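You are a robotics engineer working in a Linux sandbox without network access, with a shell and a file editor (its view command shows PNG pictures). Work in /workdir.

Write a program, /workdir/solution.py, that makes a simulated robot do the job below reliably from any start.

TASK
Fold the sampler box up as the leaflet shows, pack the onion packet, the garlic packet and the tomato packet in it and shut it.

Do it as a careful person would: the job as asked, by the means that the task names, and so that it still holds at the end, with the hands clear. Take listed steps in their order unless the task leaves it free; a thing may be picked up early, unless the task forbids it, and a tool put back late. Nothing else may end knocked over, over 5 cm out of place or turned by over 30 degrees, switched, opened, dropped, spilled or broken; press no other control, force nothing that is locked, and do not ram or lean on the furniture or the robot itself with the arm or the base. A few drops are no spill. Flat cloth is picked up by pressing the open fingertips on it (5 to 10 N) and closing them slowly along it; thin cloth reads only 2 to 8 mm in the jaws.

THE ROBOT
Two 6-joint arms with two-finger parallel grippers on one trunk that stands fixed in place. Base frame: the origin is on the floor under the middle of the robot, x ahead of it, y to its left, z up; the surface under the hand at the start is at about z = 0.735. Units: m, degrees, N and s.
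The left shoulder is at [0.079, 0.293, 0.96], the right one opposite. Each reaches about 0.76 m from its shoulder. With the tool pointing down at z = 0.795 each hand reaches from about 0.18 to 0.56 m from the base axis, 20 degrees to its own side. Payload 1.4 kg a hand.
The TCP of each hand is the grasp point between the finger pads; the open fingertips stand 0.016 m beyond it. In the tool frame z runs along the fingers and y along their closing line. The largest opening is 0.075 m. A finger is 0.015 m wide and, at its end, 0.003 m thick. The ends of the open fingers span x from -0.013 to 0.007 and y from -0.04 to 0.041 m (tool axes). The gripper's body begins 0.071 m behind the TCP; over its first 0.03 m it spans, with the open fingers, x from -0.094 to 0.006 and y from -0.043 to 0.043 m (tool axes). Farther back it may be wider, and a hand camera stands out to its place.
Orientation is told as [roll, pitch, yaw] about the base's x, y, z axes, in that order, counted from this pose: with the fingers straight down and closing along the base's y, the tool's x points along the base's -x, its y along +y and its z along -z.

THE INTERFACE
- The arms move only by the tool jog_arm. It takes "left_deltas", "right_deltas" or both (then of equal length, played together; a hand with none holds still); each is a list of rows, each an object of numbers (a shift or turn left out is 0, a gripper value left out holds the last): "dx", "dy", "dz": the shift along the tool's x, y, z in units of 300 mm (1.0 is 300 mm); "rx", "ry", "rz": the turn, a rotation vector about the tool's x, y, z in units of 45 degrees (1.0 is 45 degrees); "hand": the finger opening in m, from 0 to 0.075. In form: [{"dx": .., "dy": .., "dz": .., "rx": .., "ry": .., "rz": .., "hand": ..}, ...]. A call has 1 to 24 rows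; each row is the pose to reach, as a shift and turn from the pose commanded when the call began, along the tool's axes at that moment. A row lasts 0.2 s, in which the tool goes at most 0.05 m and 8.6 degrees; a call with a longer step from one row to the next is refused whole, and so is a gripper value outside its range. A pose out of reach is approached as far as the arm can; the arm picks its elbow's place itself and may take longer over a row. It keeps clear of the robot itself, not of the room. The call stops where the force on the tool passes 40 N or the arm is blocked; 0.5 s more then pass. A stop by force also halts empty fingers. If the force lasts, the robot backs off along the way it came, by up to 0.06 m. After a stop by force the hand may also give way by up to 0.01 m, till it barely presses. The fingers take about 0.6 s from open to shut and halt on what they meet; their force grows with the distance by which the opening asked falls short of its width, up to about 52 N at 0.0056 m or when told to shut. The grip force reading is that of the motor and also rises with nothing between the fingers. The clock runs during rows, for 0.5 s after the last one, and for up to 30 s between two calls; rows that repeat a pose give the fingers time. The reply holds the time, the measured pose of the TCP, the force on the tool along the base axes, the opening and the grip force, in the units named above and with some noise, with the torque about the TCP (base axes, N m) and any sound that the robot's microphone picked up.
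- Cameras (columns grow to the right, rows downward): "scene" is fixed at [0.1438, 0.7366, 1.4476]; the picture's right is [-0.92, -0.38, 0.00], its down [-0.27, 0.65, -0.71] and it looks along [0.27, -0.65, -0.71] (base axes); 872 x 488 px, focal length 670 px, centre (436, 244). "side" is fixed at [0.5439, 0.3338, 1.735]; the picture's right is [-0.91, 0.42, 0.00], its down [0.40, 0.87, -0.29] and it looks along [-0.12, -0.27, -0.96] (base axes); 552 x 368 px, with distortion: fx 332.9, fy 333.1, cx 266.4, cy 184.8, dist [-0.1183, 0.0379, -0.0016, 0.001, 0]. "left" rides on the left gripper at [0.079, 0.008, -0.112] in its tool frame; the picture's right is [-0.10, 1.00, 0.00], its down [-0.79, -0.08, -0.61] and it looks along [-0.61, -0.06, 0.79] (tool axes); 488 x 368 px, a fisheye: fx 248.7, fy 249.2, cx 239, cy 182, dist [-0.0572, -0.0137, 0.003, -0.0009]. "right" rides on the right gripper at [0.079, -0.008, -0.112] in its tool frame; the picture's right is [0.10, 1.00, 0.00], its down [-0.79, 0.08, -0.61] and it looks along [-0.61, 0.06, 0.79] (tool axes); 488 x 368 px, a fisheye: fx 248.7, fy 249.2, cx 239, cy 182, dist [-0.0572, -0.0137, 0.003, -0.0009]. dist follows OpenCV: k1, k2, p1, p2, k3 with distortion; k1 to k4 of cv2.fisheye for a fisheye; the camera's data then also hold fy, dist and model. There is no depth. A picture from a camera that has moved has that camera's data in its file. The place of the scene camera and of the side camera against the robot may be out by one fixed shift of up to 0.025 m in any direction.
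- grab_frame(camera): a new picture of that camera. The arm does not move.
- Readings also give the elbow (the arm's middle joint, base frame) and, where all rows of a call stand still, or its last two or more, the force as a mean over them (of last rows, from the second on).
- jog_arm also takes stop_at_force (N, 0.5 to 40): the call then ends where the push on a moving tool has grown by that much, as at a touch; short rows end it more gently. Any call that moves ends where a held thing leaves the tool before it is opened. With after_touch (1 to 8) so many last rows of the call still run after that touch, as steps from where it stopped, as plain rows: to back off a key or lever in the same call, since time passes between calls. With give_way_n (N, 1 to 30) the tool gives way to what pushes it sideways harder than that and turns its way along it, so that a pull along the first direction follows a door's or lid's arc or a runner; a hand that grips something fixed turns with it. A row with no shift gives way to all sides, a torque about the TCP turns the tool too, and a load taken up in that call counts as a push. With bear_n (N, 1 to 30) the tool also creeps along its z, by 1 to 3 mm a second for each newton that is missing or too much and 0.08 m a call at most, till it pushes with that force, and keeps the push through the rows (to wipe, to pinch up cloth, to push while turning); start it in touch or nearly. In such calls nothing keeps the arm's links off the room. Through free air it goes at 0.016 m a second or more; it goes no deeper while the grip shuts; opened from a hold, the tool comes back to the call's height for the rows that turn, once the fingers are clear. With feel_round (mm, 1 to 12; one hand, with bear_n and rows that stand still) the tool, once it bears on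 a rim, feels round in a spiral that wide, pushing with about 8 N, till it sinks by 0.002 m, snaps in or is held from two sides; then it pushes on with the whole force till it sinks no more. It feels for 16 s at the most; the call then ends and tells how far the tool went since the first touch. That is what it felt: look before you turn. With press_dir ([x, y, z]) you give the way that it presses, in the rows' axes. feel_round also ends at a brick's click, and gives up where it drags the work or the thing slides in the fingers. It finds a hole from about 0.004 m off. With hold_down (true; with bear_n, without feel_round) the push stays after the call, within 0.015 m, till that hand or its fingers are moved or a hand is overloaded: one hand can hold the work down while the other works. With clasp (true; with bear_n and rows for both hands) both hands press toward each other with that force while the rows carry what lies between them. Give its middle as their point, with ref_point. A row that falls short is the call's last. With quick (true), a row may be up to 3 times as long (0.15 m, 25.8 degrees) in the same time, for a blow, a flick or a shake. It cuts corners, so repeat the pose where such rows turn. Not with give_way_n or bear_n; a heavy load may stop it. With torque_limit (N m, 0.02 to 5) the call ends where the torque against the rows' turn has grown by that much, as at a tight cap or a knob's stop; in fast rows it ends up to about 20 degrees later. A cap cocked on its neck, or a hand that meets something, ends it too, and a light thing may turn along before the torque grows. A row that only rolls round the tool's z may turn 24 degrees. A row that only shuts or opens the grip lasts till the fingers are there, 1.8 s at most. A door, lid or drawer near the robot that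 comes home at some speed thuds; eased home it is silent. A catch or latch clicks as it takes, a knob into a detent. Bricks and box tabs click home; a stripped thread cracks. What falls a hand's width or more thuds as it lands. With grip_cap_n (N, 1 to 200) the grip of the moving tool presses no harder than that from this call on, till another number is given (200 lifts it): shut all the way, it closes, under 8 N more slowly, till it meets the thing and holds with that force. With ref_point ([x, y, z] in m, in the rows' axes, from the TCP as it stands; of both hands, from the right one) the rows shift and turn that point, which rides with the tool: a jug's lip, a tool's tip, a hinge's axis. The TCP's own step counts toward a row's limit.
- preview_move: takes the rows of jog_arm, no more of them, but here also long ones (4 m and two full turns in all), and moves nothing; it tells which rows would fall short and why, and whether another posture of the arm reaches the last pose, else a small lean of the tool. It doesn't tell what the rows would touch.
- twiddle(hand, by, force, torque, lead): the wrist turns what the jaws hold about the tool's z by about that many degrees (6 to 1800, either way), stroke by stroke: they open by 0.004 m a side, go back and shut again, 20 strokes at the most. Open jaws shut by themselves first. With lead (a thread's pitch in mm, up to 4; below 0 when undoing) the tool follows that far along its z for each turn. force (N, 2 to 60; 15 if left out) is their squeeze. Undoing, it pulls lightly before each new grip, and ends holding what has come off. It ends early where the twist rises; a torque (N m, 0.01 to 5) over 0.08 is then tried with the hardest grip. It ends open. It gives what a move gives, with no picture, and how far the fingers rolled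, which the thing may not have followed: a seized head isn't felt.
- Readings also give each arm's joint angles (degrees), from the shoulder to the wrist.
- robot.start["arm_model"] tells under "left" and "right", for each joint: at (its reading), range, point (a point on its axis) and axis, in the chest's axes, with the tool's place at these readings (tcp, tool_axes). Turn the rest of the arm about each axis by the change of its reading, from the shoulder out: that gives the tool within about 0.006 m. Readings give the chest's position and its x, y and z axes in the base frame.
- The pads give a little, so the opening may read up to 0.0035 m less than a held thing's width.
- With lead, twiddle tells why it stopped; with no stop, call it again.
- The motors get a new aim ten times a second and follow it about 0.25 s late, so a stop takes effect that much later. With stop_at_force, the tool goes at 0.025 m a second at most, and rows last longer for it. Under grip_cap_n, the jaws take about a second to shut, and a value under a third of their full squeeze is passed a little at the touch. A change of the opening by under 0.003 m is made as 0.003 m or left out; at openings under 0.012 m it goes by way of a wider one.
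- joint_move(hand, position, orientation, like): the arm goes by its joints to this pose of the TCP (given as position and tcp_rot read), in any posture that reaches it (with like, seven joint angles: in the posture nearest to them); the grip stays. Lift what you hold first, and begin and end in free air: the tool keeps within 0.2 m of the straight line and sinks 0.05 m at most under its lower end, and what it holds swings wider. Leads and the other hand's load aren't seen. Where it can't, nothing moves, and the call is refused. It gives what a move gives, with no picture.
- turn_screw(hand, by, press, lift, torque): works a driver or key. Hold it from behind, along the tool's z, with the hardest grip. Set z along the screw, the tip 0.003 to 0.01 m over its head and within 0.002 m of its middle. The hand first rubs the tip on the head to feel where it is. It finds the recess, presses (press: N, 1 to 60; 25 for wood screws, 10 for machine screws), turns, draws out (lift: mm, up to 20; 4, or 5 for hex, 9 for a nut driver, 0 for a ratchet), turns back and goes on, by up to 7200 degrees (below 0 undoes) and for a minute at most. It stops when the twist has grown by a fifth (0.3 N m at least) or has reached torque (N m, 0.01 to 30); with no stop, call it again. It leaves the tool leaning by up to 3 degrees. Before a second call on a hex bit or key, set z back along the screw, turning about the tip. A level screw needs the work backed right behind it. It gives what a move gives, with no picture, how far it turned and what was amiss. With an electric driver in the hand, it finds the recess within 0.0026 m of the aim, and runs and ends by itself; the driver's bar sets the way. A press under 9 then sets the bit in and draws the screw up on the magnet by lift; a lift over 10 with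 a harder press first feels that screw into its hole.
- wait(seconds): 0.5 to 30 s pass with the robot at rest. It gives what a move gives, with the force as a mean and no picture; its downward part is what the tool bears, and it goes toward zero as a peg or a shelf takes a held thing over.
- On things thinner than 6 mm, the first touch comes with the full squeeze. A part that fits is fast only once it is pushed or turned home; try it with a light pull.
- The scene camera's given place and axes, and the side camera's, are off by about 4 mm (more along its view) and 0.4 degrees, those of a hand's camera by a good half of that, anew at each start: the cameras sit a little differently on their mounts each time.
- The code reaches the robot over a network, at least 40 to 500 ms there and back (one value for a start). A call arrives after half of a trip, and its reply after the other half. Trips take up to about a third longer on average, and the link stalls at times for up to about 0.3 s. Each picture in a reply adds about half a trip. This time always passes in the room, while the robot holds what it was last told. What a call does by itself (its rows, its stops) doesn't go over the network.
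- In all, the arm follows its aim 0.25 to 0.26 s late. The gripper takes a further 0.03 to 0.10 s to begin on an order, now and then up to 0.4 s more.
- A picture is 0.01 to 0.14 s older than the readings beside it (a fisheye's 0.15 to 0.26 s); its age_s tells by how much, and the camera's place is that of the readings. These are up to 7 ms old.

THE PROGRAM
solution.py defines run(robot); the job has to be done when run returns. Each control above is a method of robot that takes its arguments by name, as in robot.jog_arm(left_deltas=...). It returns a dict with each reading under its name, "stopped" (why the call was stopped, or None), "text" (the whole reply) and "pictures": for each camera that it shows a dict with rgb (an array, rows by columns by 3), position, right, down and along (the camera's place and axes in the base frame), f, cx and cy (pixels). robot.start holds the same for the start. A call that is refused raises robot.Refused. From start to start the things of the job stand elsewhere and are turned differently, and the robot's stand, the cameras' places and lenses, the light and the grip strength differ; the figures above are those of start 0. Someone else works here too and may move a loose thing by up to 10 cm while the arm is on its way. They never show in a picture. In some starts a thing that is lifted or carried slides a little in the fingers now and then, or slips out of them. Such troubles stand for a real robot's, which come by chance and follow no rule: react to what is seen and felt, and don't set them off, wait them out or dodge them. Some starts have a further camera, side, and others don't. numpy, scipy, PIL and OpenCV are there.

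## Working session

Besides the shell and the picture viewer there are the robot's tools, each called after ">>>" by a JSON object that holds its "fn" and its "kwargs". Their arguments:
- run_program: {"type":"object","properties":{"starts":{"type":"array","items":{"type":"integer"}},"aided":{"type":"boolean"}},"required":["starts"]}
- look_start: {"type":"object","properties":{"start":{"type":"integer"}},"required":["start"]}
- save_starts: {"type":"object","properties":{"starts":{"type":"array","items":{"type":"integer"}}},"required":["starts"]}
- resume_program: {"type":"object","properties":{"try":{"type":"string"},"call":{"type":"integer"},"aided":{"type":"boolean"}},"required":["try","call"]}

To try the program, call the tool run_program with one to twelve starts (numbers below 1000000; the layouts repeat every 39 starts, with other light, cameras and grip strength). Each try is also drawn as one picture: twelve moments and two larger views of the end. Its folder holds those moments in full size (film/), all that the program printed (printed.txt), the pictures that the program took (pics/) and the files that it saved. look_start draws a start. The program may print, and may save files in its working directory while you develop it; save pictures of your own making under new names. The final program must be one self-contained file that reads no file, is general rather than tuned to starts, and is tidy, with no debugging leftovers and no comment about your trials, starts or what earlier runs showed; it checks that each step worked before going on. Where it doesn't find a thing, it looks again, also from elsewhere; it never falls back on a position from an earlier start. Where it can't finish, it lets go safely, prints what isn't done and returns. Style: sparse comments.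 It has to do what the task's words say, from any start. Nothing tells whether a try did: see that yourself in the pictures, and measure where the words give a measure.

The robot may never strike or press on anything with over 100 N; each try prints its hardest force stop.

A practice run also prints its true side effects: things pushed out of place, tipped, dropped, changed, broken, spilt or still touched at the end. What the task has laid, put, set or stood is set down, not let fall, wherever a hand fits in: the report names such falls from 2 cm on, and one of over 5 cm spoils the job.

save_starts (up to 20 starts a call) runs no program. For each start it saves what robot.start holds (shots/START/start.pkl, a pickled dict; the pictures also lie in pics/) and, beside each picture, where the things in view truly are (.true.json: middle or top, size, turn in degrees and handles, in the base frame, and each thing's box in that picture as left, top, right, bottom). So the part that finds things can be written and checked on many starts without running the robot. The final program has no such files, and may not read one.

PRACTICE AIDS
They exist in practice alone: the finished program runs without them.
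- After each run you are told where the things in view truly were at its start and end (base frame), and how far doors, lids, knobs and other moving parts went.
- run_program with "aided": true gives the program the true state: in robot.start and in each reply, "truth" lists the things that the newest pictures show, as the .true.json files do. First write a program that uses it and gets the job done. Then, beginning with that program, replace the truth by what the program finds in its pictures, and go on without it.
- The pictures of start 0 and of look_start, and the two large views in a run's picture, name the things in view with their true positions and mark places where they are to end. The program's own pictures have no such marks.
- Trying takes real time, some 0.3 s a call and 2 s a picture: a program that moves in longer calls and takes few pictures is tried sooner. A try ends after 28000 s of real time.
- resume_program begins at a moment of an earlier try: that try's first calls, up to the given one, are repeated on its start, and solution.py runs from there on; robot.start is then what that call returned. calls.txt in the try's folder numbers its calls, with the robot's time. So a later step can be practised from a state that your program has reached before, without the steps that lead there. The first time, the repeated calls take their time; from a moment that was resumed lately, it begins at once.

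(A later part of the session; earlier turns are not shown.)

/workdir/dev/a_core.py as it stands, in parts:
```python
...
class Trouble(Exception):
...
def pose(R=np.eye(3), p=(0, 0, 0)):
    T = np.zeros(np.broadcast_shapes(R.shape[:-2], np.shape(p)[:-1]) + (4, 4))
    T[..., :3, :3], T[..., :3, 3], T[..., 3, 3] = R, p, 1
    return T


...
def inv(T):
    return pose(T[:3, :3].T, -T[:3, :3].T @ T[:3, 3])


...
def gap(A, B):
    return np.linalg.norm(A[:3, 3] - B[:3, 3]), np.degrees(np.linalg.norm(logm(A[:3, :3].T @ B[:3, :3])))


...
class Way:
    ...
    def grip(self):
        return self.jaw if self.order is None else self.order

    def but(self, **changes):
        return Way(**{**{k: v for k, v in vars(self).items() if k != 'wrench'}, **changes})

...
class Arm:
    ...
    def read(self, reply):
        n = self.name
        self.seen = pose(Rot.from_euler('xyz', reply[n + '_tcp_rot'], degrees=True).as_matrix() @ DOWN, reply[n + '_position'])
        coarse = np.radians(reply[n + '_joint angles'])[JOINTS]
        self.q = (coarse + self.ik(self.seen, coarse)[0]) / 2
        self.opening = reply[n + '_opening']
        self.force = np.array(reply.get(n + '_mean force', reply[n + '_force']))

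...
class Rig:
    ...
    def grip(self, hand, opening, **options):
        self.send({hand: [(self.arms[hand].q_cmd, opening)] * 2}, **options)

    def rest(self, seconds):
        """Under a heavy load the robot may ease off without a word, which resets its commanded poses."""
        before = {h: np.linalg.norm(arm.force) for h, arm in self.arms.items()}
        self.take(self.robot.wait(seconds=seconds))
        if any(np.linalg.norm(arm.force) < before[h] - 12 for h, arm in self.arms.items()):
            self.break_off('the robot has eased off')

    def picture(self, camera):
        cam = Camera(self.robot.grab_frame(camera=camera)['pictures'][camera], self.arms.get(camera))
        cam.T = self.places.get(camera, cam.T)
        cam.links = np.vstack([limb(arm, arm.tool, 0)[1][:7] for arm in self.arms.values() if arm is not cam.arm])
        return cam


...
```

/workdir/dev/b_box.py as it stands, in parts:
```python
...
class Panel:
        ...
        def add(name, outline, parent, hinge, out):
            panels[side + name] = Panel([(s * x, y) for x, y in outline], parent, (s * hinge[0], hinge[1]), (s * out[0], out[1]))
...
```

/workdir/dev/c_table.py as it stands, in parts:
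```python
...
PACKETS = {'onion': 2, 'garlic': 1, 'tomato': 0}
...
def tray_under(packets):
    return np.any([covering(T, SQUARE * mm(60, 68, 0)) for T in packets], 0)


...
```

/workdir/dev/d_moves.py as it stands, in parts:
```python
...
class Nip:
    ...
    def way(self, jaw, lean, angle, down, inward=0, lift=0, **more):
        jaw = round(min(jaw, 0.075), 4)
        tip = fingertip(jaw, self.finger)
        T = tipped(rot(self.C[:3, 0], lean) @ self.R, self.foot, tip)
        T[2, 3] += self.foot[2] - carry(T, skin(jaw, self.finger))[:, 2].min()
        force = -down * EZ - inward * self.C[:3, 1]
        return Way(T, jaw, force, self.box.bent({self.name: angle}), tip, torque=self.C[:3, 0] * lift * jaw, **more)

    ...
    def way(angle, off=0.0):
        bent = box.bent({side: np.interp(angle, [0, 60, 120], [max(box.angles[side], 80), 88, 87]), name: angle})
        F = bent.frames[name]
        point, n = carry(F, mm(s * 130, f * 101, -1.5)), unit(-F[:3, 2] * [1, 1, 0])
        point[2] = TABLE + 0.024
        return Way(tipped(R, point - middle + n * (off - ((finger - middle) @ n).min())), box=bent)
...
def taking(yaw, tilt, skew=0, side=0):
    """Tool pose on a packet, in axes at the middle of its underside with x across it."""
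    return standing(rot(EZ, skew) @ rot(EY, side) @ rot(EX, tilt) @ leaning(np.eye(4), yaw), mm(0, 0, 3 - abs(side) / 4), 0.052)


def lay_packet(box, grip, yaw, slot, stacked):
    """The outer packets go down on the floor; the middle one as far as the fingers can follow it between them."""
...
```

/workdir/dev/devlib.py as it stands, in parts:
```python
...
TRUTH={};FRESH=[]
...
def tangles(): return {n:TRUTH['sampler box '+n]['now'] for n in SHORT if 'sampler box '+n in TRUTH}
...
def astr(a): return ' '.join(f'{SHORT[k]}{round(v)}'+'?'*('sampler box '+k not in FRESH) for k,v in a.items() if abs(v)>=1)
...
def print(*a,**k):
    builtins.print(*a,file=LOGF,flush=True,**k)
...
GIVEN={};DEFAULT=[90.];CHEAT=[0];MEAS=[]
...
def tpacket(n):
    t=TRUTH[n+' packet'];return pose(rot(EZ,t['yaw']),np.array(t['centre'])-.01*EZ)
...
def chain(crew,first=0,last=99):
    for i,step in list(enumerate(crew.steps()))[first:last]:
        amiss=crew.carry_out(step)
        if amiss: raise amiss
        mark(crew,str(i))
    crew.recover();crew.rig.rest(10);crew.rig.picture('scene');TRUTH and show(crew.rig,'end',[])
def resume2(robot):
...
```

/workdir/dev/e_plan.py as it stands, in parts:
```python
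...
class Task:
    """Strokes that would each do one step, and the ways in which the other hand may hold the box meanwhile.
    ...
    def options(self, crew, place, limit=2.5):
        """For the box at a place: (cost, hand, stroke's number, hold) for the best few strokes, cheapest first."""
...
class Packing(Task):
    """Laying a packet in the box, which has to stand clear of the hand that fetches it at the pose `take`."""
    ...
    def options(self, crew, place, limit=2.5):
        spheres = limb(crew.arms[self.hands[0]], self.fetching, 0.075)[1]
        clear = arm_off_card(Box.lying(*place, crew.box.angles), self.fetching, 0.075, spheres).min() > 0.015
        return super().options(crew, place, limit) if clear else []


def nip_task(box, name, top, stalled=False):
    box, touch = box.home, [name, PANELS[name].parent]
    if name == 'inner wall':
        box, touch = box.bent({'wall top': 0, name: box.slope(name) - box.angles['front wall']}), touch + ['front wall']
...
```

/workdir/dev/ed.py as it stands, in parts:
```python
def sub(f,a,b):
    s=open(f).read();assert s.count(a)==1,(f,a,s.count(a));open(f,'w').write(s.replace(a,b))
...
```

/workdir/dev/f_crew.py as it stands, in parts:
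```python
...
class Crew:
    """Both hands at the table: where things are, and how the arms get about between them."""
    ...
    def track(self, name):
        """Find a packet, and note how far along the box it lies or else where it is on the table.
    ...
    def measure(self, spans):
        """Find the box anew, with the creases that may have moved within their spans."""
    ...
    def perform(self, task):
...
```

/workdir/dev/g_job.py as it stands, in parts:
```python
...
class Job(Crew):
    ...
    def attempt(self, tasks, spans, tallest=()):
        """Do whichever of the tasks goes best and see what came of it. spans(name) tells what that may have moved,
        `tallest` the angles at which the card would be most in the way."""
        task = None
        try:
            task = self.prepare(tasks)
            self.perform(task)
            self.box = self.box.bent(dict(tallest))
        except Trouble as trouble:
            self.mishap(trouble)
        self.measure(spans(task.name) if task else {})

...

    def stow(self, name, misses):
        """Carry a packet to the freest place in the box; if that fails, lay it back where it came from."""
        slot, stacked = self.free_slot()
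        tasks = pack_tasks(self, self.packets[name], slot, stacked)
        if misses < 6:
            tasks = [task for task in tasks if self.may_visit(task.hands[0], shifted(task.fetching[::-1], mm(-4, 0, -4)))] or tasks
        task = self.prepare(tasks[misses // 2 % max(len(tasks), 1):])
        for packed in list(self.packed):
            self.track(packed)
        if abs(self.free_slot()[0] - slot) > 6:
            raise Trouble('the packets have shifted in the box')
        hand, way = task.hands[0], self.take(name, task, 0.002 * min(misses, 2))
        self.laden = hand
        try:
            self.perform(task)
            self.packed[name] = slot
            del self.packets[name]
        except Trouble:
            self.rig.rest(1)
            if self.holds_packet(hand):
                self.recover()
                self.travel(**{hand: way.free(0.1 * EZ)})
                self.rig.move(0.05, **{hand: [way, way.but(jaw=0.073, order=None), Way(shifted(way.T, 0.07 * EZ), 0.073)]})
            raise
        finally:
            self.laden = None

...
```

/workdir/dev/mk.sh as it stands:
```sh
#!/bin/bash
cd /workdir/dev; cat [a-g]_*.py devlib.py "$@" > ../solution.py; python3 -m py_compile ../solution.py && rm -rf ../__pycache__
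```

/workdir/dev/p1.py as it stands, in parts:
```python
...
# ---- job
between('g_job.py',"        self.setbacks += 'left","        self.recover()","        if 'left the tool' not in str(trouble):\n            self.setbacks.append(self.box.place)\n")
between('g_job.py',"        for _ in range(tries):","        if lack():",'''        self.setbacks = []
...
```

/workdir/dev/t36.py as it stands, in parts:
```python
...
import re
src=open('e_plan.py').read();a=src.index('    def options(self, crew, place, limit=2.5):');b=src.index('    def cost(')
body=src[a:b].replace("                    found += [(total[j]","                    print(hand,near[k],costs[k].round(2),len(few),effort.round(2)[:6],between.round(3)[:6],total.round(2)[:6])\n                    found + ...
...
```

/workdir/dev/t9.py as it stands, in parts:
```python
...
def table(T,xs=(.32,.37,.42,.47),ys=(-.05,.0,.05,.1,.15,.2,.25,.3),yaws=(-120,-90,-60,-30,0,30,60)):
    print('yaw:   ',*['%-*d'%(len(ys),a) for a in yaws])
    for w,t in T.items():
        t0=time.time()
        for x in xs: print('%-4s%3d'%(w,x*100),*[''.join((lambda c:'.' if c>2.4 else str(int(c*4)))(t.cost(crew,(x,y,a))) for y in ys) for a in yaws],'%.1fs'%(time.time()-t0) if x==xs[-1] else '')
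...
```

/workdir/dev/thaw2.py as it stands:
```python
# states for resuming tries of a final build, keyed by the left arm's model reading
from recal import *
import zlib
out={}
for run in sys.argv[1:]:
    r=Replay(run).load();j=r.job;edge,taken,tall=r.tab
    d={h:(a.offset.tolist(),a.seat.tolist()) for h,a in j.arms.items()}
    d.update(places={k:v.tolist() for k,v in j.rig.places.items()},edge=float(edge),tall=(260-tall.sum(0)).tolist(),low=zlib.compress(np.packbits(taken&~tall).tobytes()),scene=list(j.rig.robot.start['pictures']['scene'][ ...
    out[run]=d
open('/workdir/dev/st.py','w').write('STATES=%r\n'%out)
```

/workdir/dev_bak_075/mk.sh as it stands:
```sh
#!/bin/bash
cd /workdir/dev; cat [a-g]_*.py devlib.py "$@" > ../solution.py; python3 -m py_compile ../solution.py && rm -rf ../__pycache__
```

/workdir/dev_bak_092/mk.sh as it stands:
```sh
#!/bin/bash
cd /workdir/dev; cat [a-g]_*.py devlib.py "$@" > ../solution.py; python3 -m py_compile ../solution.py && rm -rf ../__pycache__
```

```bash
cd /workdir/dev; mkdir -p bak124; cp [a-g]_*.py bak124/; cat ed.py; python3 - <<'E'
from ed import sub
sub('e_plan.py','''        return super().options(crew, place, limit) if clear else []
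''','''        return super().options(crew, place, limit) if clear else []

    def let_go_at(self, jaw):
        for *_, parting in self.strokes:
            parting[:] = [way.but(jaw=jaw) for way in parting]
''')
sub('g_job.py','''    def stow(self, name, misses):
''','''    def set_down(self, name, task):
        """Lay a packet down and feel whether it has left the fingers; if not, lay it down again with more play."""
        hand = task.hands[0]
        for play in (0.0045, 0.012, 0.02):
            task.let_go_at(np.clip(self.arms[hand].opening + play, 0.056, 0.075))
            self.perform(task)
            self.rig.grip(hand, 0.035, grip_cap_n=10)
            self.rig.rest(0.5)
            if self.arms[hand].opening < 0.044:
                return
        raise Trouble('the %s packet clings to the fingers' % name)

    def stow(self, name, misses):
''')
sub('g_job.py','''            self.perform(task)
            self.packed[name] = slot
''','''            self.set_down(name, task)
            self.packed[name] = slot
''')
E
diff bak124/g_job.py g_job.py; diff bak124/e_plan.py e_plan.py; grep -n "rig.grip\|\.grip(" [a-g]_*.py; sed -n 1,60p recal.py; cat t48.py | head -30
```

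```text
def sub(f,a,b):
    s=open(f).read();assert s.count(a)==1,(f,a,s.count(a));open(f,'w').write(s.replace(a,b))
def between(f,a,b,new):
    s=open(f).read();i=s.index(a);j=s.index(b,i) if b else len(s);open(f,'w').write(s[:i]+new+s[j:])
127a128,139
>     def set_down(self, name, task):
>         """Lay a packet down and feel whether it has left the fingers; if not, lay it down again with more play."""
>         hand = task.hands[0]
>         for play in (0.0045, 0.012, 0.02):
>             task.let_go_at(np.clip(self.arms[hand].opening + play, 0.056, 0.075))
>             self.perform(task)
>             self.rig.grip(hand, 0.035, grip_cap_n=10)
>             self.rig.rest(0.5)
>             if self.arms[hand].opening < 0.044:
>                 return
>         raise Trouble('the %s packet clings to the fingers' % name)
> 
142c154
<             self.perform(task)
---
>             self.set_down(name, task)
146a147,150
>     def let_go_at(self, jaw):
>         for *_, parting in self.strokes:
>             parting[:] = [way.but(jaw=jaw) for way in parting]
> 
g_job.py:134:            self.rig.grip(hand, 0.035, grip_cap_n=10)
# offline replay of a final build's survey from its saved pictures
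import glob,json,os,pickle,sys,time
exec(''.join(open(f).read() for f in sorted(glob.glob('/workdir/dev/[a-g]_*.py'))))
class Fake:
    def __init__(s,n): s.start=pickle.load(open('/workdir/shots/%s/start.pkl'%n,'rb'))
def files(run):
    fs=sorted(glob.glob('/workdir/runs/%s/pics/*.png'%run),key=lambda f:int(os.path.basename(f).split('_')[0]))
    return [(os.path.basename(f)[:-4].split('_')[1],f) for f in fs if '/000_' not in f]
def shot(f):
    s=json.load(open(f[:-3]+'json'));s['rgb']=cv2.imread(f)[...,::-1].copy();return s
def camT(s): return pose(Rot.from_matrix(np.column_stack([s['right'],s['down'],s['along']])).as_matrix(),s['position'])
class Replay:
    def __init__(s,run):
        s.run=run;s.job=Job(Fake(run.split('start')[1]));s.fs=files(run);st=s.job.rig.robot.start
        s.mount={h:inv(a.seen)@camT(st['pictures'][h]) for h,a in s.job.arms.items()}
    def put(s,h,T):
        a=s.job.arms[h];a.seen=T;a.q=a.ik(T,posture(a,T)[0])[0]
    def at(s,i):
        h,f=s.fs[i]
        if h in HANDS: s.put(h,camT(json.load(open(f[:-3]+'json')))@inv(s.mount[h]))
    def cam(s,i,alone=False):
        h,f=s.fs[i];s.at(i);j=s.job
        if alone: s.put(other(h),j.parks[other(h)])
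        cam=Camera(shot(f),j.arms.get(h));cam.T=j.rig.places.get(h,cam.T)
        cam.links=np.vstack([limb(a,a.tool,0)[1][:7] for a in j.arms.values() if a is not cam.arm]);return cam
    def group(s,i):
        s.at(i);s.at(i+1);return [s.cam(i+k) for k in range(2+len(s.job.rig.cameras))]
    def groups(s):
        names=[h for h,_ in s.fs];want=['left','right']+s.job.rig.cameras
        return [i for i in range(len(names)) if names[i:i+len(want)]==want]
    def survey(s):
        j=s.job;rig=j.rig;s.at(1);near=[s.cam(0),s.cam(1)];nf=len(rig.cameras);i=2
        for h in HANDS: s.put(h,j.parks[h])
        fixed=[[s.cam(i+k)] for k in range(nf)];i+=nf;cams=[]
        j.box=locate(near+[x[0] for x in fixed],Box.lying(.4,.1,0),range(-180,180,6),.6)
        for h in HANDS:
            cams+=[s.cam(i+k,True) for k in range(4)];i+=4
            for k in range(nf): fixed[k].append(s.cam(i+k))
            i+=nf
        cams=[max(x,key=lambda cam:support([cam],j.box)[1]*(1.3 if cam is x[0] else 1)) for x in fixed]+cams
        j.box=fit(cams,j.box,(),reaches=(24,16,10,6,4,3,2,2),sway=(.0015,.005),arms=list(j.arms.values()))
        s.ok=min(agreement(cams[-4:],j.box),agreement(cams[-8:-4],j.box))
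        rig.places={c:cam.T for c,cam in zip(rig.cameras,cams)}
        j.packets={n:find_packet(cams,n,(.48,-.15),.36,.004)[0] for n in PACKETS}
        j.table=map_table(cams,j.box,j.packets.values())
    def load(s):
        p='/workdir/runs/%s/cal.pkl'%s.run;j=s.job
        if not os.path.exists(p):
            s.survey();t=j.table
            pickle.dump(({h:(a.offset,a.seat) for h,a in j.arms.items()},j.rig.places,(t.edge,t.taken,t.tall),s.ok,j.box.place),open(p,'wb'))
        arms,j.rig.places,s.tab,s.ok,s.first=pickle.load(open(p,'rb'))
        for h,a in j.arms.items(): a.offset,a.seat=arms[h]
        return s
if __name__=='__main__':
    for run in sys.argv[1:]:
        r=Replay(run).load();print(run,round(r.ok,2),np.round(r.first,3),*[np.round(np.degrees(a.offset),1) for a in r.job.arms.values()],flush=True)
from recal import *
r=Replay('111_start400004').load()
num=lambda i:int(os.path.basename(r.fs[i][1]).split('_')[0])
for i in range(len(r.fs)-1):
    h=r.fs[i][0]
    if h in HANDS and 430<num(i)<640:
        r.at(i);T=r.job.arms[h].tool;print(num(i),h,np.round(T[:3,3],3),np.round(T[:3,2],2))
print(r.job.parks)
```

>>> {"fn": "save_starts", "kwargs": {"starts": [600016]}}

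```text
shots/600016: start.pkl, pics/000_scene.true.json, pics/000_right.true.json, pics/000_left.true.json, pics/000_side.true.json
```

```bash
cd /workdir/dev; python3 thaw2.py 125_start600016 && cat > t50.py <<'E'
STUBBORN=1
def main(robot):
    VERBOSE[0]=1
    _i=Crew.__init__
    def i2(self,robot):
        _i(self,robot);self.laden='right'
    Crew.__init__=i2
    GIVEN.update({'back wall':60,'lid':5})
    _m=Job.measure
    Job.measure=lambda *a,**k:None
    crew=resume2(robot);Job.measure=_m
    print('opening',crew.arms['right'].opening,astr(tangles()))
    print('packets',{n:TRUTH.get(n+' packet') for n in PACKETS})
    for n in PACKETS:
        if n!='onion': crew.packets[n]=tpacket(n)
    crew.table.add(tray_under(list(crew.packets.values())))
    # the grip as it is
    rel=inv(tpacket('onion'))@crew.arms['right'].tool;print('grip',rel.round(3).tolist())
    z=rel[:3,2];best=min(((gap(taking(y,t),rel)[1],y,t) for y in (90,270) for t in (0,14,-14,28,-28,40,-40,48,-48)));print(best)
    _,yaw,tilt=best
    strokes=[(0,lay_packet(crew.box.home,taking(yaw,tilt),turn,-58,False)) for turn in (0,180)]
    task=Packing(strokes,'right',pose(np.eye(3),(.5,-.4,1.0)),taking(yaw,tilt));task.options=lambda *a:Task.options(task,*a)
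    lg=task.let_go_at;n=[0]
    def let(jaw):
        n[0]+=1;jaw=.056 if STUBBORN and n[0]==1 else jaw;print('let go at',jaw,'from',crew.arms['right'].opening);lg(jaw)
    task.let_go_at=let
    crew.set_down('onion',task)
    print('after',crew.arms['right'].opening);crew.rig.picture('right');crew.packed['onion']=-58;crew.laden=None
    crew.measure({});crew.packets['onion']=tpacket('onion');crew.track('onion');print(crew.packed)
    chain(crew,7)
E
./mk.sh st.py t50.py
```

```text
(no output)
```

>>> {"fn": "resume_program", "kwargs": {"try": "125_start600016", "call": 1533, "aided": true}}

```text
start 600016: the program ran to its end; ended at 2671 s after 230 calls; force stops 0; side effects: none; picture: runs/127_start600016/film.png
truly, at the start (base frame, m): sampler box middle [0.348, 0.194, 0.736], turned -11.0 degrees; onion packet middle [0.515, -0.013, 0.751], turned -111.0 degrees; sampler box inside top [0.348, 0.195, 0.738], turned -11.0 degrees; garlic packet middle [0.488, -0.097, 0.751], turned -108.0 degrees; tomato packet middle [0.461, -0.18, 0.751], turned -105.0 degrees; sampler box back wall middle [0.365, 0.285, 0.736], turned to -0.0 degrees (shut 90.0, open 0.0); sampler box left side middle [0.23, 0.217, 0.736], turned to 0.0 degrees (shut 90.0, open 0.0); sampler box left back ear middle [0.247, 0.307, 0.736], turned to 0.0 degrees (shut 90.0, open 0.0); sampler box front wall middle [0.33, 0.102, 0.736], turned to -0.0 degrees (shut 90.0, open 0.0); sampler box right side middle [0.466, 0.171, 0.736], turned to 0.0 degrees (shut 90.0, open 0.0); sampler box wall top middle [0.325, 0.076, 0.736], turned to -0.0 degrees (shut 90.0, open 0.0); sampler box left front ear middle [0.212, 0.123, 0.736], turned to -0.0 degrees (shut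 90.0, open 0.0); sampler box lid middle [0.382, 0.37, 0.736], turned to -0.0 degrees (shut 90.0, open 0.0); sampler box right back ear middle [0.483, 0.261, 0.736], turned to 0.0 degrees (shut 90.0, open 0.0); sampler box inner wall middle [0.32, 0.05, 0.736], turned to 0.0 degrees (shut 90.0, open 0.0); sampler box left lid wing middle [0.275, 0.394, 0.736], turned to 0.0 degrees (shut 90.0, open 0.0)
truly, at the end (base frame, m): sampler box middle [0.311, 0.027, 0.736], turned 0.0 degrees; sampler box inside top [0.311, 0.029, 0.738], turned 0.0 degrees; sampler box back wall middle [0.311, 0.097, 0.76], turned to 87.5 degrees (shut 90.0, open 0.0); sampler box left back ear middle [0.241, 0.093, 0.76], turned to 89.4 degrees (shut 90.0, open 0.0); sampler box lid middle [0.311, 0.034, 0.78], turned to 95.4 degrees (shut 90.0, open 0.0); sampler box wall top middle [0.31, -0.039, 0.783], turned to 93.2 degrees (shut 90.0, open 0.0); sampler box right lid wing middle [0.403, 0.032, 0.762], turned to 89.4 degrees (shut 90.0, open 0.0); sampler box left side middle [0.214, 0.028, 0.76], turned to 90.0 degrees (shut 90.0, open 0.0); sampler box right side middle [0.407, 0.027, 0.76], turned to 89.7 degrees (shut 90.0, open 0.0); sampler box front wall middle [0.31, -0.042, 0.76], turned to 89.4 degrees (shut 90.0, open 0.0); sampler box inner wall middle [0.31, -0.035, 0.76], turned to 86.0 degrees (shut 90.0, open 0.0); sampler box lid flap middle [0.31, -0.03, 0.758], turned to 84.2 degrees (shut 90.0, open 0.0); packet tray middle [0.504, -0.107, 0.74], turned 156.0 degrees
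truly, parts that move: sampler box back wall turns from 90 (shut) to 0 (open) degrees: -0 at the start, -5.3 to 90.5 on the way, 87.5 at the end; sampler box left side turns from 90 (shut) to 0 (open) degrees: 0 at the start, 0 to 143.6 on the way, 90 at the end; sampler box left back ear turns from 90 (shut) to 0 (open) degrees: 0 at the start, -15.9 to 163.3 on the way, 89.4 at the end; sampler box front wall turns from 90 (shut) to 0 (open) degrees: -0 at the start, -4.2 to 92.8 on the way, 89.4 at the end; sampler box right side turns from 90 (shut) to 0 (open) degrees: 0 at the start, 0 to 146.3 on the way, 89.7 at the end; sampler box wall top turns from 90 (shut) to 0 (open) degrees: -0 at the start, -0.1 to 116.3 on the way, 93.2 at the end; sampler box left front ear turns from 90 (shut) to 0 (open) degrees: -0 at the start, -15.6 to 124.8 on the way, 89.6 at the end; sampler box lid turns from 90 (shut) to 0 (open) degrees: -0 at the start, -1.2 to 95.4 on the way, 95.4 at the end
```

```bash
cp /workdir/final_124.py /workdir/solution.py; cd /workdir/runs/127_start600016; cut -c1-220 log.txt | head -70
```

```text
125_start600016
opening 0.0545 RS90 RB90? LF90 RF90 F89 T94 I85 LW93 RW90 P63
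packets {'onion': {'name': 'onion packet', 'centre': [0.508, -0.016, 0.851], 'size': [0.052, 0.088, 0.02], 'yaw': -109.0, 'tilt': 2, 'foot_top_z': [0.839, 0.862]}, 'garlic': {'name': 'garlic packet', 'centre': [0.488, -0
grip [[0.149, -0.987, -0.061, -0.015], [-0.878, -0.161, 0.451, -0.002], [-0.455, -0.014, -0.891, 0.019], [0.0, 0.0, 0.0, 1.0]]
(np.float64(9.318446548404307), 270, 28)
let go at 0.056 from 0.0545
  share 0.74 2 344,109,21 346,96,20
> floor right z -13,47,-87 x -7,-88,-46 hold None err -2,13,1 t 2310.0 cpu 0.5
   jaw 54.5/52.0 g10 e 0,1,1 F 0,0,1 x 0 lag 13 
   jaw 54.5/52.0 g10 e -1,1,0 F 0,0,3 x 0 lag 12 
   jaw 54.5/56.0 g10 e -1,-1,-4 F -1,0,-2 x 0 lag 18 
let go at 0.0665 from 0.0545
  share 0.73 2 346,107,21 346,96,20
> floor right z -13,47,-87 x -7,-88,-46 hold None err 0,11,1 t 2324.6 cpu 0.4
   jaw 54.5/52.0 g10 e 0,1,1 F 1,1,3 x 0 lag 11 
   jaw 54.5/52.0 g10 e 1,1,0 F 0,1,2 x 0 lag 12 
   jaw 66.4/66.5 g0 e 0,-1,-3 F -1,0,-3 x 0 lag 18 
after 0.0355
  share 0.74 6 350,101,21 345,95,20
  share 0.74 6 350,101,21 345,95,20
  =  | off: B60/41 | 345,95,20 err 5,6,1 tilt 0 cpu 2.2
  seen onion -59,-4,1 true -52,5,2 -9 0
{'onion': np.float64(-59.30209587430257)}
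  seen garlic 64,-222,5 true 69,-229,5 -128 0
  seen onion -56,-1,1 true -52,5,2 -9 0
> floor right z 13,47,-87 x 7,-88,-46 hold None err 0,13,1 t 2389.9 cpu 0.5
   jaw 51.5/52.0 g12 e 1,0,1 F 1,-1,3 x 0 lag 15 
   jaw 51.5/52.0 g12 e 1,1,2 F 0,0,2 x 0 lag 15 
   jaw 56.2/56.0 g0 e 0,-1,-3 F 0,-1,-3 x 0 lag 20 
  =  | off: B60/41 | 345,95,20 err 4,6,1 tilt 0 cpu 1.2
  seen garlic 51,4,1 true 54,12,2 0 0
  seen tomato 8,-291,5 true 15,-298,5 -125 0
  seen onion -56,0,1 true -52,5,2 -9 0
  seen garlic 51,4,1 true 54,12,2 0 0
> floor right z 0,47,-88 x 0,-88,-47 hold None err -2,14,1 t 2452.4 cpu 0.5
   jaw 51.5/52.0 g12 e 1,0,1 F 0,0,3 x 0 lag 13 
   jaw 51.5/52.0 g12 e 2,1,5 F 1,-1,4 x 0 lag 18 
   jaw 56.5/56.0 g0 e -1,0,-4 F -1,0,-3 x 0 lag 18 
  =  | off: B60/41 | 345,95,20 err 4,6,0 tilt 0 cpu 1.1
  seen tomato -5,10,1 true -2,16,2 -1 0
mark 7 t 2476.8
  share 0.71 2 351,90,20 345,95,20
> lid left z 0,-34,-94 x -100,0,0 hold 3,-79,31 err 6,-5,0 t 2484.3 cpu 0.7
   jaw 74.5/75.0 g0 e -1,0,0 F 0,2,3 x 0 lag 5 
   jaw 74.7/75.0 g1 e 6,23,-6 F -3,16,26 x 0 lag 23 L55 P93
   jaw 74.9/75.0 g2 e 8,28,-3 F -3,24,28 x 0 lag 31 L52 P98
   jaw 66.4/66.0 g1 e 5,5,2 F -2,6,7 x 0,0 lag 7 B30 L51 P93 aid e 6,-25,-1 box -7,-64,0 30
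   jaw 66.6/66.0 g2 e 4,5,2 F -4,10,8 x 0,5 lag 19 B26 L52 P93 aid e 6,-44,21 box -6,-65,0 26
   jaw 64.3/64.0 g3 e 8,13,-4 F -3,13,8 x -7,-4 lag 35 B77 L48 P106 aid e 11,53,97 box -2,-29,0 77
   jaw 73.3/75.0 g0 e 2,29,-20 F -2,7,7 x 0,0 lag 15 LB86 RB86 B27 L39 P122 aid e 12,-5,25 box -2,-73,0 27
   jaw 73.3/75.0 g0 e 0,2,-1 F 3,-3,-2 x 0,0 lag 6 LB85 RB86? B23 L23 P73 aid e 6,-3,17 box -6,-68,0 5
  share 0.47 6 353,89,20 370,26,19
  = B11/34 L48/26 P60/70 | off:  | 370,26,19 err 2,10,1 tilt 4 cpu 23.4
> left side left z -7,0,-100 x 0,100,0 hold None err 1,6,1 t 2559.4 cpu 0.5
  =  | off: B11/29 L48/24 P60/70 | 313,30,-1 err 3,6,1 tilt 0 cpu 1.2
  slid True 310,35,0 -> 316,36,0
> lid left z 0,-71,-71 x -100,0,0 hold 3,-79,31 err 2,0,2 t 2590.7 cpu 0.6
   jaw 75.1/75.0 g0 e 1,-1,1 F 0,1,3 x 0 lag 7 
   jaw 66.1/66.0 g0 e 1,-5,5 F -1,5,-4 x 0 lag 19 LB90 RB90 B90 L55
   jaw 66.1/66.0 g1 e 1,-4,2 F -1,0,0 x 1 lag 6 LB90 RB90 B90 L58
   jaw 66.1/66.0 g1 e 1,-4,3 F -1,1,-1 x 0,0 lag 5 LB90 RB90 B90 L58 aid e 1,1,1 box -3,-9,0 0
   jaw 65.9/66.0 g0 e 2,-4,2 F 2,2,-2 x 0,-3 lag 11 LB90 RB90 B90 L60 P111 aid e 2,3,1 box -2,-8,0 0
   jaw 63.2/64.0 g1 e 1,-5,0 F -4,5,5 x 0,-3 lag 13 LB90 RB90 B90 L78 P99 aid e -1,-2,4 box -2,-8,0 0
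   jaw 72.7/75.0 g1 e -2,2,-4 F -3,3,9 x 0,0 lag 31 LB89 RB89 B88 L95 P84 aid e 0,0,0 box -4,-3,0 0
   jaw 72.5/75.0 g0 e 0,-1,0 F 4,-3,-3 x 0,0 lag 6 LB89 RB90 B88 L95 P84 aid e 0,0,0 box -4,-3,0 0
  = B88/88 L95/95 P84/84 | off:  | 311,27,0 err 3,8,0 tilt 0 cpu 12.6
mark 8 t 2634.4
  = LW82/92 RW83/89 | off:  | 311,27,0 err 7,8,0 tilt 0 cpu 3.6
mark 9 t 2650.7
! None LS90 RS90 LB89? RB90? LF90? RF90? F89 T93 I86 B88 L95 LW92 RW89 P84 t 2650.7
```

```bash
cd /workdir/dev; sed -i 's/^STUBBORN=1/STUBBORN=0/; s/^    chain(crew,7)$/    crew.recover()/; s/.back wall.:60/"back wall":41/' t50.py; ./mk.sh st.py t50.py; python3 - <<'E'
import ast,re,glob,collections
src=''.join(open(f).read() for f in sorted(glob.glob('[a-g]_*.py')))
t=ast.parse(src)
calls=collections.Counter(n.func.attr if isinstance(n.func,ast.Attribute) else getattr(n.func,'id',None) for n in ast.walk(t) if isinstance(n,ast.Call))
for c in ast.walk(t):
    if isinstance(c,(ast.ClassDef,ast.Module)):
        for f in c.body:
            if isinstance(f,ast.FunctionDef) and not f.decorator_list and not calls[f.name] and f.name!='__init__': print(getattr(c,'name',''),f.name,len(re.findall(r'\b%s\b'%f.name,src)))
E
```

```text
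 break_crease 2
 fold_over 2
Crew survey 2
Job fold_sides 2
Job lock_front 2
Job tuck_back_ears 2
Job fold_lid_edges 2
Job raise_back 2
Job pack 3
Job shut 6
Job check_wings 2
```

>>> {"fn": "resume_program", "kwargs": {"try": "125_start600016", "call": 1533, "aided": true}}

```text
start 600016: the program ran to its end; ended at 2340 s after 34 calls; force stops 0; side effects: none; picture: runs/128_start600016/film.png
truly, at the start (base frame, m): sampler box middle [0.348, 0.194, 0.736], turned -11.0 degrees; onion packet middle [0.515, -0.013, 0.751], turned -111.0 degrees; sampler box inside top [0.348, 0.195, 0.738], turned -11.0 degrees; garlic packet middle [0.488, -0.097, 0.751], turned -108.0 degrees; tomato packet middle [0.461, -0.18, 0.751], turned -105.0 degrees; sampler box back wall middle [0.365, 0.285, 0.736], turned to -0.0 degrees (shut 90.0, open 0.0); sampler box left side middle [0.23, 0.217, 0.736], turned to 0.0 degrees (shut 90.0, open 0.0); sampler box left back ear middle [0.247, 0.307, 0.736], turned to 0.0 degrees (shut 90.0, open 0.0); sampler box front wall middle [0.33, 0.102, 0.736], turned to -0.0 degrees (shut 90.0, open 0.0); sampler box right side middle [0.466, 0.171, 0.736], turned to 0.0 degrees (shut 90.0, open 0.0); sampler box wall top middle [0.325, 0.076, 0.736], turned to -0.0 degrees (shut 90.0, open 0.0); sampler box left front ear middle [0.212, 0.123, 0.736], turned to -0.0 degrees (shut 90.0, open 0.0); sampler box lid middle [0.382, 0.37, 0.736], turned to -0.0 degrees (shut 90.0, open 0.0); sampler box right back ear middle [0.483, 0.261, 0.736], turned to 0.0 degrees (shut 90.0, open 0.0); sampler box inner wall middle [0.32, 0.05, 0.736], turned to 0.0 degrees (shut 90.0, open 0.0); sampler box left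 lid wing middle [0.275, 0.394, 0.736], turned to 0.0 degrees (shut 90.0, open 0.0)
truly, at the end (base frame, m): sampler box middle [0.346, 0.096, 0.736], turned 20.0 degrees; onion packet middle [0.291, 0.083, 0.748], turned 12.0 degrees; sampler box inside top [0.345, 0.097, 0.738], turned 20.0 degrees; garlic packet middle [0.488, -0.097, 0.751], turned -108.0 degrees; tomato packet middle [0.461, -0.18, 0.751], turned -105.0 degrees; sampler box lid flap middle [0.28, 0.277, 0.873], turned to 62.7 degrees (shut 90.0, open 0.0); sampler box right lid wing middle [0.384, 0.26, 0.826], turned to 89.9 degrees (shut 90.0, open 0.0); sampler box lid middle [0.294, 0.238, 0.811], turned to 0.6 degrees (shut 90.0, open 0.0); sampler box left lid wing middle [0.212, 0.198, 0.826], turned to 93.0 degrees (shut 90.0, open 0.0); sampler box back wall middle [0.316, 0.177, 0.752], turned to 42.0 degrees (shut 90.0, open 0.0); sampler box right back ear middle [0.389, 0.181, 0.76], turned to 90.5 degrees (shut 90.0, open 0.0); sampler box left back ear middle [0.258, 0.134, 0.76], turned to 90.0 degrees (shut 90.0, open 0.0); sampler box right side middle [0.437, 0.129, 0.76], turned to 89.7 degrees (shut 90.0, open 0.0); sampler box left side middle [0.255, 0.063, 0.76], turned to 90.2 degrees (shut 90.0, open 0.0); sampler box wall top middle [0.368, 0.034, 0.783], turned to 94.3 degrees (shut 90.0, open 0.0); sampler box inner wall middle [0.367, 0.037, 0.76], turned to 84.8 degrees (shut 90.0, open 0.0)
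truly, parts that move: sampler box back wall turns from 90 (shut) to 0 (open) degrees: -0 at the start, -0 to 42.3 on the way, 42 at the end; sampler box left side turns from 90 (shut) to 0 (open) degrees: 0 at the start, 0 to 90.2 on the way, 90.2 at the end; sampler box left back ear turns from 90 (shut) to 0 (open) degrees: 0 at the start, 0 to 90 on the way, 90 at the end; sampler box front wall turns from 90 (shut) to 0 (open) degrees: -0 at the start, -0 to 89.4 on the way, 89.4 at the end; sampler box right side turns from 90 (shut) to 0 (open) degrees: 0 at the start, 0 to 89.7 on the way, 89.7 at the end; sampler box wall top turns from 90 (shut) to 0 (open) degrees: -0 at the start, -0 to 94.3 on the way, 94.3 at the end; sampler box left front ear turns from 90 (shut) to 0 (open) degrees: -0 at the start, -0 to 89.6 on the way, 89.6 at the end; sampler box lid turns from 90 (shut) to 0 (open) degrees: -0 at the start, -0 to 0.6 on the way, 0.6 at the end
```

```bash
cd /workdir/dev; tail -14 ../runs/128_start600016/log.txt | cut -c1-160; cat [a-g]_*.py > ../solution.py && python3 unused.py; cp ../solution.py ../final_129.py; python3 -m py_compile ../solution.py && rm -rf ../__pycache__; diff ../final_124.py ../solution.py; python3 -c "
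print([n%39 for n in range(500019,500053,3)],[n%39 for n in range(600016,600050,3)],[n%39 for n in range(700001,700035,3)],[n%39 for n in range(700002,700036,3)])"
```

```text
opening 0.0545 RS90 RB90 LF90 F89 T94 I85 LW93 RW90 P63
packets {'onion': {'name': 'onion packet', 'centre': [0.508, -0.016, 0.851], 'size': [0.052, 0.088, 0.02], 'yaw': -109.0, 'tilt': 2, 'foot_top_z': [0.839, 0.862
grip [[0.149, -0.987, -0.061, -0.015], [-0.878, -0.161, 0.451, -0.002], [-0.455, -0.014, -0.891, 0.019], [0.0, 0.0, 0.0, 1.0]]
(np.float64(9.318446548404307), 270, 28)
let go at 0.059 from 0.0545
> floor right z -13,47,-87 x -7,-88,-46 hold None err -2,13,1 t 2310.0 cpu 0.5
   jaw 54.5/52.0 g10 e 1,1,1 F 1,0,2 x 0 lag 13 
   jaw 54.5/52.0 g10 e 1,1,1 F 2,0,2 x 0 lag 12 
   jaw 59.6/59.0 g0 e -1,-1,-4 F -1,-1,-3 x 0 lag 18 
after 0.0346
  =  | off: RF90/0 | 346,96,20 err 4,8,1 tilt 0 cpu 1.1
  seen onion -60,-4,1 true -56,7,2 -8 0
{'onion': np.float64(-59.858397941751626)}
! None LS90 RS90? LB90 RB90 LF90? F89 T94 I85 B42 LW93 RW90 P63 t 2335.4
unused arg closed rig 1198
unused arg clicked arm 1201
longest [149, 152, 153, 153, 154, 154, 154, 155, 156, 157]
['            self.logs = logs = np.log(cv2.GaussianBlur(self.rgb.astype(np.float32), (0, 0), 0.7) + 4)', 'def packet_print(name, yaw, cell, flipped):', '        _, score, _, (j, i) = cv2.minMaxLoc(cv2.matchTemplate(inks, packet_print(name, yaw, cell, flipped), cv2.TM_CCORR))', "            print('Stopped: %s. Not done: %s.' % (amiss, ', '.join(left.__name__.replace('_', ' ') for left in steps[n:])))", "    print('The box is folded, packed and shut.')"]
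1487a1488,1491
>     def let_go_at(self, jaw):
>         for *_, parting in self.strokes:
>             parting[:] = [way.but(jaw=jaw) for way in parting]
> 
2151a2156,2167
>     def set_down(self, name, task):
>         """Lay a packet down and feel whether it has left the fingers; if not, lay it down again with more play."""
>         hand = task.hands[0]
>         for play in (0.0045, 0.012, 0.02):
>             task.let_go_at(np.clip(self.arms[hand].opening + play, 0.056, 0.075))
>             self.perform(task)
>             self.rig.grip(hand, 0.035, grip_cap_n=10)
>             self.rig.rest(0.5)
>             if self.arms[hand].opening < 0.044:
>                 return
>         raise Trouble('the %s packet clings to the fingers' % name)
> 
2166c2182
<             self.perform(task)
---
>             self.set_down(name, task)
[0, 3, 6, 9, 12, 15, 18, 21, 24, 27, 30, 33] [1, 4, 7, 10, 13, 16, 19, 22, 25, 28, 31, 34] [29, 32, 35, 38, 2, 5, 8, 11, 14, 17, 20, 23] [30, 33, 36, 0, 3, 6, 9, 12, 15, 18, 21, 24]
```

>>> {"fn": "run_program", "kwargs": {"starts": [700001,700004,700007,700010,700013,700016,700019,700022,700025,700028,700031,700034], "aided": false}}

```text
start 700001: the program ran to its end; ended at 1547 s after 1125 calls; force stops 0; side effects: none; picture: runs/129_start700001/film.png
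truly, at the start (base frame, m): sampler box middle [0.379, 0.184, 0.736], turned -88.0 degrees; onion packet middle [0.551, -0.16, 0.751], turned 146.0 degrees; sampler box inside top [0.38, 0.184, 0.738], turned -88.0 degrees; garlic packet middle [0.475, -0.115, 0.751], turned 149.0 degrees; tomato packet middle [0.399, -0.071, 0.751], turned 152.0 degrees; sampler box front wall middle [0.286, 0.18, 0.736], turned to -0.0 degrees (shut 90.0, open 0.0); sampler box wall top middle [0.259, 0.179, 0.736], turned to -0.0 degrees (shut 90.0, open 0.0); sampler box inner wall middle [0.233, 0.178, 0.736], turned to 0.0 degrees (shut 90.0, open 0.0); sampler box right front ear middle [0.288, 0.06, 0.736], turned to -0.0 degrees (shut 90.0, open 0.0); sampler box right side middle [0.383, 0.064, 0.736], turned to 0.0 degrees (shut 90.0, open 0.0); sampler box left front ear middle [0.279, 0.3, 0.736], turned to -0.0 degrees (shut 90.0, open 0.0); sampler box left side middle [0.374, 0.304, 0.736], turned to 0.0 degrees (shut 90.0, open 0.0); sampler box back wall middle [0.471, 0.187, 0.736], turned to -0.0 degrees (shut 90.0, open 0.0); sampler box right back ear middle [0.475, 0.067, 0.736], turned to 0.0 degrees (shut 90.0, open 0.0); sampler box left back ear middle [0.466, 0.307, 0.736], turned to 0.0 degrees (shut 90.0, open 0.0); sampler box lid middle [0.559, 0.19, 0.736], turned to -0.0 degrees (shut 90.0, open 0.0)
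truly, at the end (base frame, m): sampler box middle [0.36, 0.164, 0.736], turned 18.0 degrees; sampler box inside top [0.359, 0.165, 0.738], turned 18.0 degrees; sampler box back wall middle [0.338, 0.23, 0.76], turned to 87.5 degrees (shut 90.0, open 0.0); sampler box lid middle [0.358, 0.17, 0.78], turned to 95.4 degrees (shut 90.0, open 0.0); sampler box left lid wing middle [0.271, 0.139, 0.762], turned to 90.7 degrees (shut 90.0, open 0.0); sampler box right side middle [0.452, 0.194, 0.76], turned to 89.7 degrees (shut 90.0, open 0.0); sampler box left side middle [0.268, 0.133, 0.76], turned to 89.7 degrees (shut 90.0, open 0.0); sampler box wall top middle [0.381, 0.101, 0.784], turned to 90.3 degrees (shut 90.0, open 0.0); sampler box lid flap middle [0.378, 0.109, 0.758], turned to 84.2 degrees (shut 90.0, open 0.0); sampler box inner wall middle [0.38, 0.105, 0.76], turned to 88.9 degrees (shut 90.0, open 0.0); sampler box front wall middle [0.382, 0.098, 0.76], turned to 89.4 degrees (shut 90.0, open 0.0); packet tray middle [0.475, -0.115, 0.74], turned 59.0 degrees
truly, parts that move: sampler box front wall turns from 90 (shut) to 0 (open) degrees: -0 at the start, -1 to 91.3 on the way, 89.4 at the end; sampler box wall top turns from 90 (shut) to 0 (open) degrees: -0 at the start, -0 to 120.4 on the way, 90.3 at the end; sampler box inner wall turns from 90 (shut) to 0 (open) degrees: 0 at the start, -7.1 to 111.1 on the way, 88.9 at the end; sampler box right front ear turns from 90 (shut) to 0 (open) degrees: -0 at the start, -24.9 to 124 on the way, 89.6 at the end; sampler box right side turns from 90 (shut) to 0 (open) degrees: 0 at the start, 0 to 147.3 on the way, 89.7 at the end; sampler box left front ear turns from 90 (shut) to 0 (open) degrees: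 -0 at the start, -5.5 to 126.7 on the way, 89.6 at the end; sampler box left side turns from 90 (shut) to 0 (open) degrees: 0 at the start, 0 to 138.4 on the way, 89.7 at the end; sampler box back wall turns from 90 (shut) to 0 (open) degrees: -0 at the start, -0.8 to 90.6 on the way, 87.5 at the end
The box is folded, packed and shut.

start 700004: the program ran to its end; ended at 1616 s after 991 calls; force stops 0; side effects: none; picture: runs/129_start700004/film.png
truly, at the start (base frame, m): sampler box middle [0.496, 0.081, 0.736], turned 73.0 degrees; onion packet middle [0.331, -0.339, 0.751], turned 21.0 degrees; sampler box inside top [0.495, 0.082, 0.738], turned 73.0 degrees; garlic packet middle [0.411, -0.303, 0.751], turned 24.0 degrees; tomato packet middle [0.492, -0.268, 0.751], turned 27.0 degrees; sampler box left lid wing middle [0.289, 0.029, 0.736], turned to 0.0 degrees (shut 90.0, open 0.0); sampler box left back ear middle [0.374, -0.007, 0.736], turned to 0.0 degrees (shut 90.0, open 0.0); sampler box lid middle [0.323, 0.133, 0.736], turned to -0.0 degrees (shut 90.0, open 0.0); sampler box lid flap middle [0.244, 0.157, 0.736], turned to 0.0 degrees (shut 90.0, open 0.0); sampler box back wall middle [0.407, 0.108, 0.736], turned to -0.0 degrees (shut 90.0, open 0.0); sampler box left side middle [0.462, -0.034, 0.736], turned to 0.0 degrees (shut 90.0, open 0.0); packet tray middle [0.411, -0.303, 0.74], turned -66.0 degrees; sampler box right lid wing middle [0.352, 0.239, 0.736], turned to 0.0 degrees (shut 90.0, open 0.0); sampler box right back ear middle [0.442, 0.223, 0.736], turned to 0.0 degrees (shut 90.0, open 0.0); sampler box left front ear middle [0.553, -0.061, 0.736], turned to -0.0 degrees (shut 90.0,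 open 0.0); sampler box right side middle [0.53, 0.197, 0.736], turned to 0.0 degrees (shut 90.0, open 0.0)
truly, at the end (base frame, m): sampler box middle [0.354, 0.025, 0.736], turned -19.0 degrees; sampler box inside top [0.354, 0.027, 0.738], turned -19.0 degrees; packet tray middle [0.411, -0.303, 0.74], turned -66.0 degrees; sampler box back wall middle [0.376, 0.092, 0.76], turned to 87.5 degrees (shut 90.0, open 0.0); sampler box left lid wing middle [0.267, 0.06, 0.763], turned to 88.1 degrees (shut 90.0, open 0.0); sampler box left side middle [0.262, 0.056, 0.76], turned to 90.3 degrees (shut 90.0, open 0.0); sampler box wall top middle [0.332, -0.037, 0.784], turned to 90.2 degrees (shut 90.0, open 0.0); sampler box lid middle [0.356, 0.032, 0.78], turned to 95.2 degrees (shut 90.0, open 0.0); sampler box front wall middle [0.331, -0.04, 0.76], turned to 89.4 degrees (shut 90.0, open 0.0); sampler box inner wall middle [0.334, -0.033, 0.76], turned to 89.0 degrees (shut 90.0, open 0.0); sampler box right side middle [0.445, -0.005, 0.76], turned to 90.3 degrees (shut 90.0, open 0.0)
truly, parts that move: sampler box left lid wing turns from 90 (shut) to 0 (open) degrees: 0 at the start, 0 to 154.5 on the way, 88.1 at the end; sampler box left back ear turns from 90 (shut) to 0 (open) degrees: 0 at the start, -28.2 to 166.1 on the way, 89.5 at the end; sampler box lid turns from 90 (shut) to 0 (open) degrees: -0 at the start, -0.7 to 95.2 on the way, 95.2 at the end; sampler box lid flap turns from 90 (shut) to 0 (open) degrees: 0 at the start, 0 to 113.6 on the way, 84.4 at the end; sampler box back wall turns from 90 (shut) to 0 (open) degrees: -0 at the start, -1.7 to 90.6 on the way, 87.5 at the end; sampler box left side turns from 90 (shut) to 0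 (open) degrees: 0 at the start, 0 to 148.6 on the way, 90.3 at the end; sampler box right lid wing turns from 90 (shut) to 0 (open) degrees: 0 at the start, 0 to 164.5 on the way, 95.5 at the end; sampler box right back ear turns from 90 (shut) to 0 (open) degrees: 0 at the start, -5.5 to 166.2 on the way, 89.4 at the end
The box is folded, packed and shut.

start 700007: the program ran to its end; ended at 1915 s after 1187 calls; force stops 0; side effects: none; picture: runs/129_start700007/film.png
truly, at the start (base frame, m): sampler box middle [0.428, 0.065, 0.736], turned -46.0 degrees; onion packet middle [0.52, -0.315, 0.751], turned 159.0 degrees; sampler box inside top [0.429, 0.066, 0.738], turned -46.0 degrees; garlic packet middle [0.437, -0.287, 0.751], turned 162.0 degrees; tomato packet middle [0.353, -0.259, 0.751], turned 165.0 degrees; sampler box left front ear middle [0.276, 0.085, 0.736], turned to -0.0 degrees (shut 90.0, open 0.0); sampler box inner wall middle [0.323, -0.037, 0.736], turned to 0.0 degrees (shut 90.0, open 0.0); sampler box wall top middle [0.342, -0.018, 0.736], turned to -0.0 degrees (shut 90.0, open 0.0); sampler box front wall middle [0.361, 0.0, 0.736], turned to -0.0 degrees (shut 90.0, open 0.0); sampler box left side middle [0.344, 0.151, 0.736], turned to 0.0 degrees (shut 90.0, open 0.0); sampler box right front ear middle [0.443, -0.087, 0.736], turned to -0.0 degrees (shut 90.0, open 0.0); packet tray middle [0.437, -0.287, 0.74], turned 72.0 degrees; sampler box left back ear middle [0.411, 0.215, 0.736], turned to 0.0 degrees (shut 90.0, open 0.0); sampler box back wall middle [0.494, 0.13, 0.736], turned to -0.0 degrees (shut 90.0, open 0.0); sampler box right side middle [0.512, -0.021, 0.736], turned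 to 0.0 degrees (shut 90.0, open 0.0); sampler box right back ear middle [0.578, 0.043, 0.736], turned to 0.0 degrees (shut 90.0, open 0.0)
truly, at the end (base frame, m): sampler box middle [0.352, 0.078, 0.736], turned -1.0 degrees; sampler box inside top [0.352, 0.08, 0.738], turned -1.0 degrees; packet tray middle [0.437, -0.287, 0.74], turned 72.0 degrees; sampler box left back ear middle [0.283, 0.145, 0.76], turned to 89.5 degrees (shut 90.0, open 0.0); sampler box back wall middle [0.353, 0.148, 0.76], turned to 87.5 degrees (shut 90.0, open 0.0); sampler box lid middle [0.352, 0.085, 0.78], turned to 95.2 degrees (shut 90.0, open 0.0); sampler box left lid wing middle [0.262, 0.084, 0.763], turned to 95.6 degrees (shut 90.0, open 0.0); sampler box left side middle [0.256, 0.079, 0.76], turned to 89.7 degrees (shut 90.0, open 0.0); sampler box right side middle [0.449, 0.077, 0.76], turned to 89.7 degrees (shut 90.0, open 0.0); sampler box wall top middle [0.351, 0.012, 0.784], turned to 89.8 degrees (shut 90.0, open 0.0); sampler box inner wall middle [0.351, 0.016, 0.76], turned to 89.4 degrees (shut 90.0, open 0.0); sampler box front wall middle [0.351, 0.009, 0.76], turned to 89.4 degrees (shut 90.0, open 0.0)
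truly, parts that move: sampler box left front ear turns from 90 (shut) to 0 (open) degrees: -0 at the start, -6.8 to 124.9 on the way, 89.6 at the end; sampler box inner wall turns from 90 (shut) to 0 (open) degrees: 0 at the start, -6.9 to 111.9 on the way, 89.4 at the end; sampler box wall top turns from 90 (shut) to 0 (open) degrees: -0 at the start, -0.3 to 119.5 on the way, 89.8 at the end; sampler box front wall turns from 90 (shut) to 0 (open) degrees: -0 at the start, -4.6 to 93.4 on the way, 89.4 at the end; sampler box left side turns from 90 (shut) to 0 (open) degrees: 0 at the start, 0 to 139.5 on the way, 89.7 at the end; sampler box right front ear turns from 90 (shut) to 0 (open) degrees: -0 at the start, -21.7 to 113.2 on the way, 89.6 at the end; sampler box left back ear turns from 90 (shut) to 0 (open) degrees: 0 at the start, -7 to 166.5 on the way, 89.5 at the end; sampler box back wall turns from 90 (shut) to 0 (open) degrees: -0 at the start, -0.5 to 90.6 on the way, 87.5 at the end
The box is folded, packed and shut.

start 700010: the program ran to its end; ended at 1602 s after 1036 calls; force stops 1, the hardest at 40 N; side effects: none; picture: runs/129_start700010/film.png
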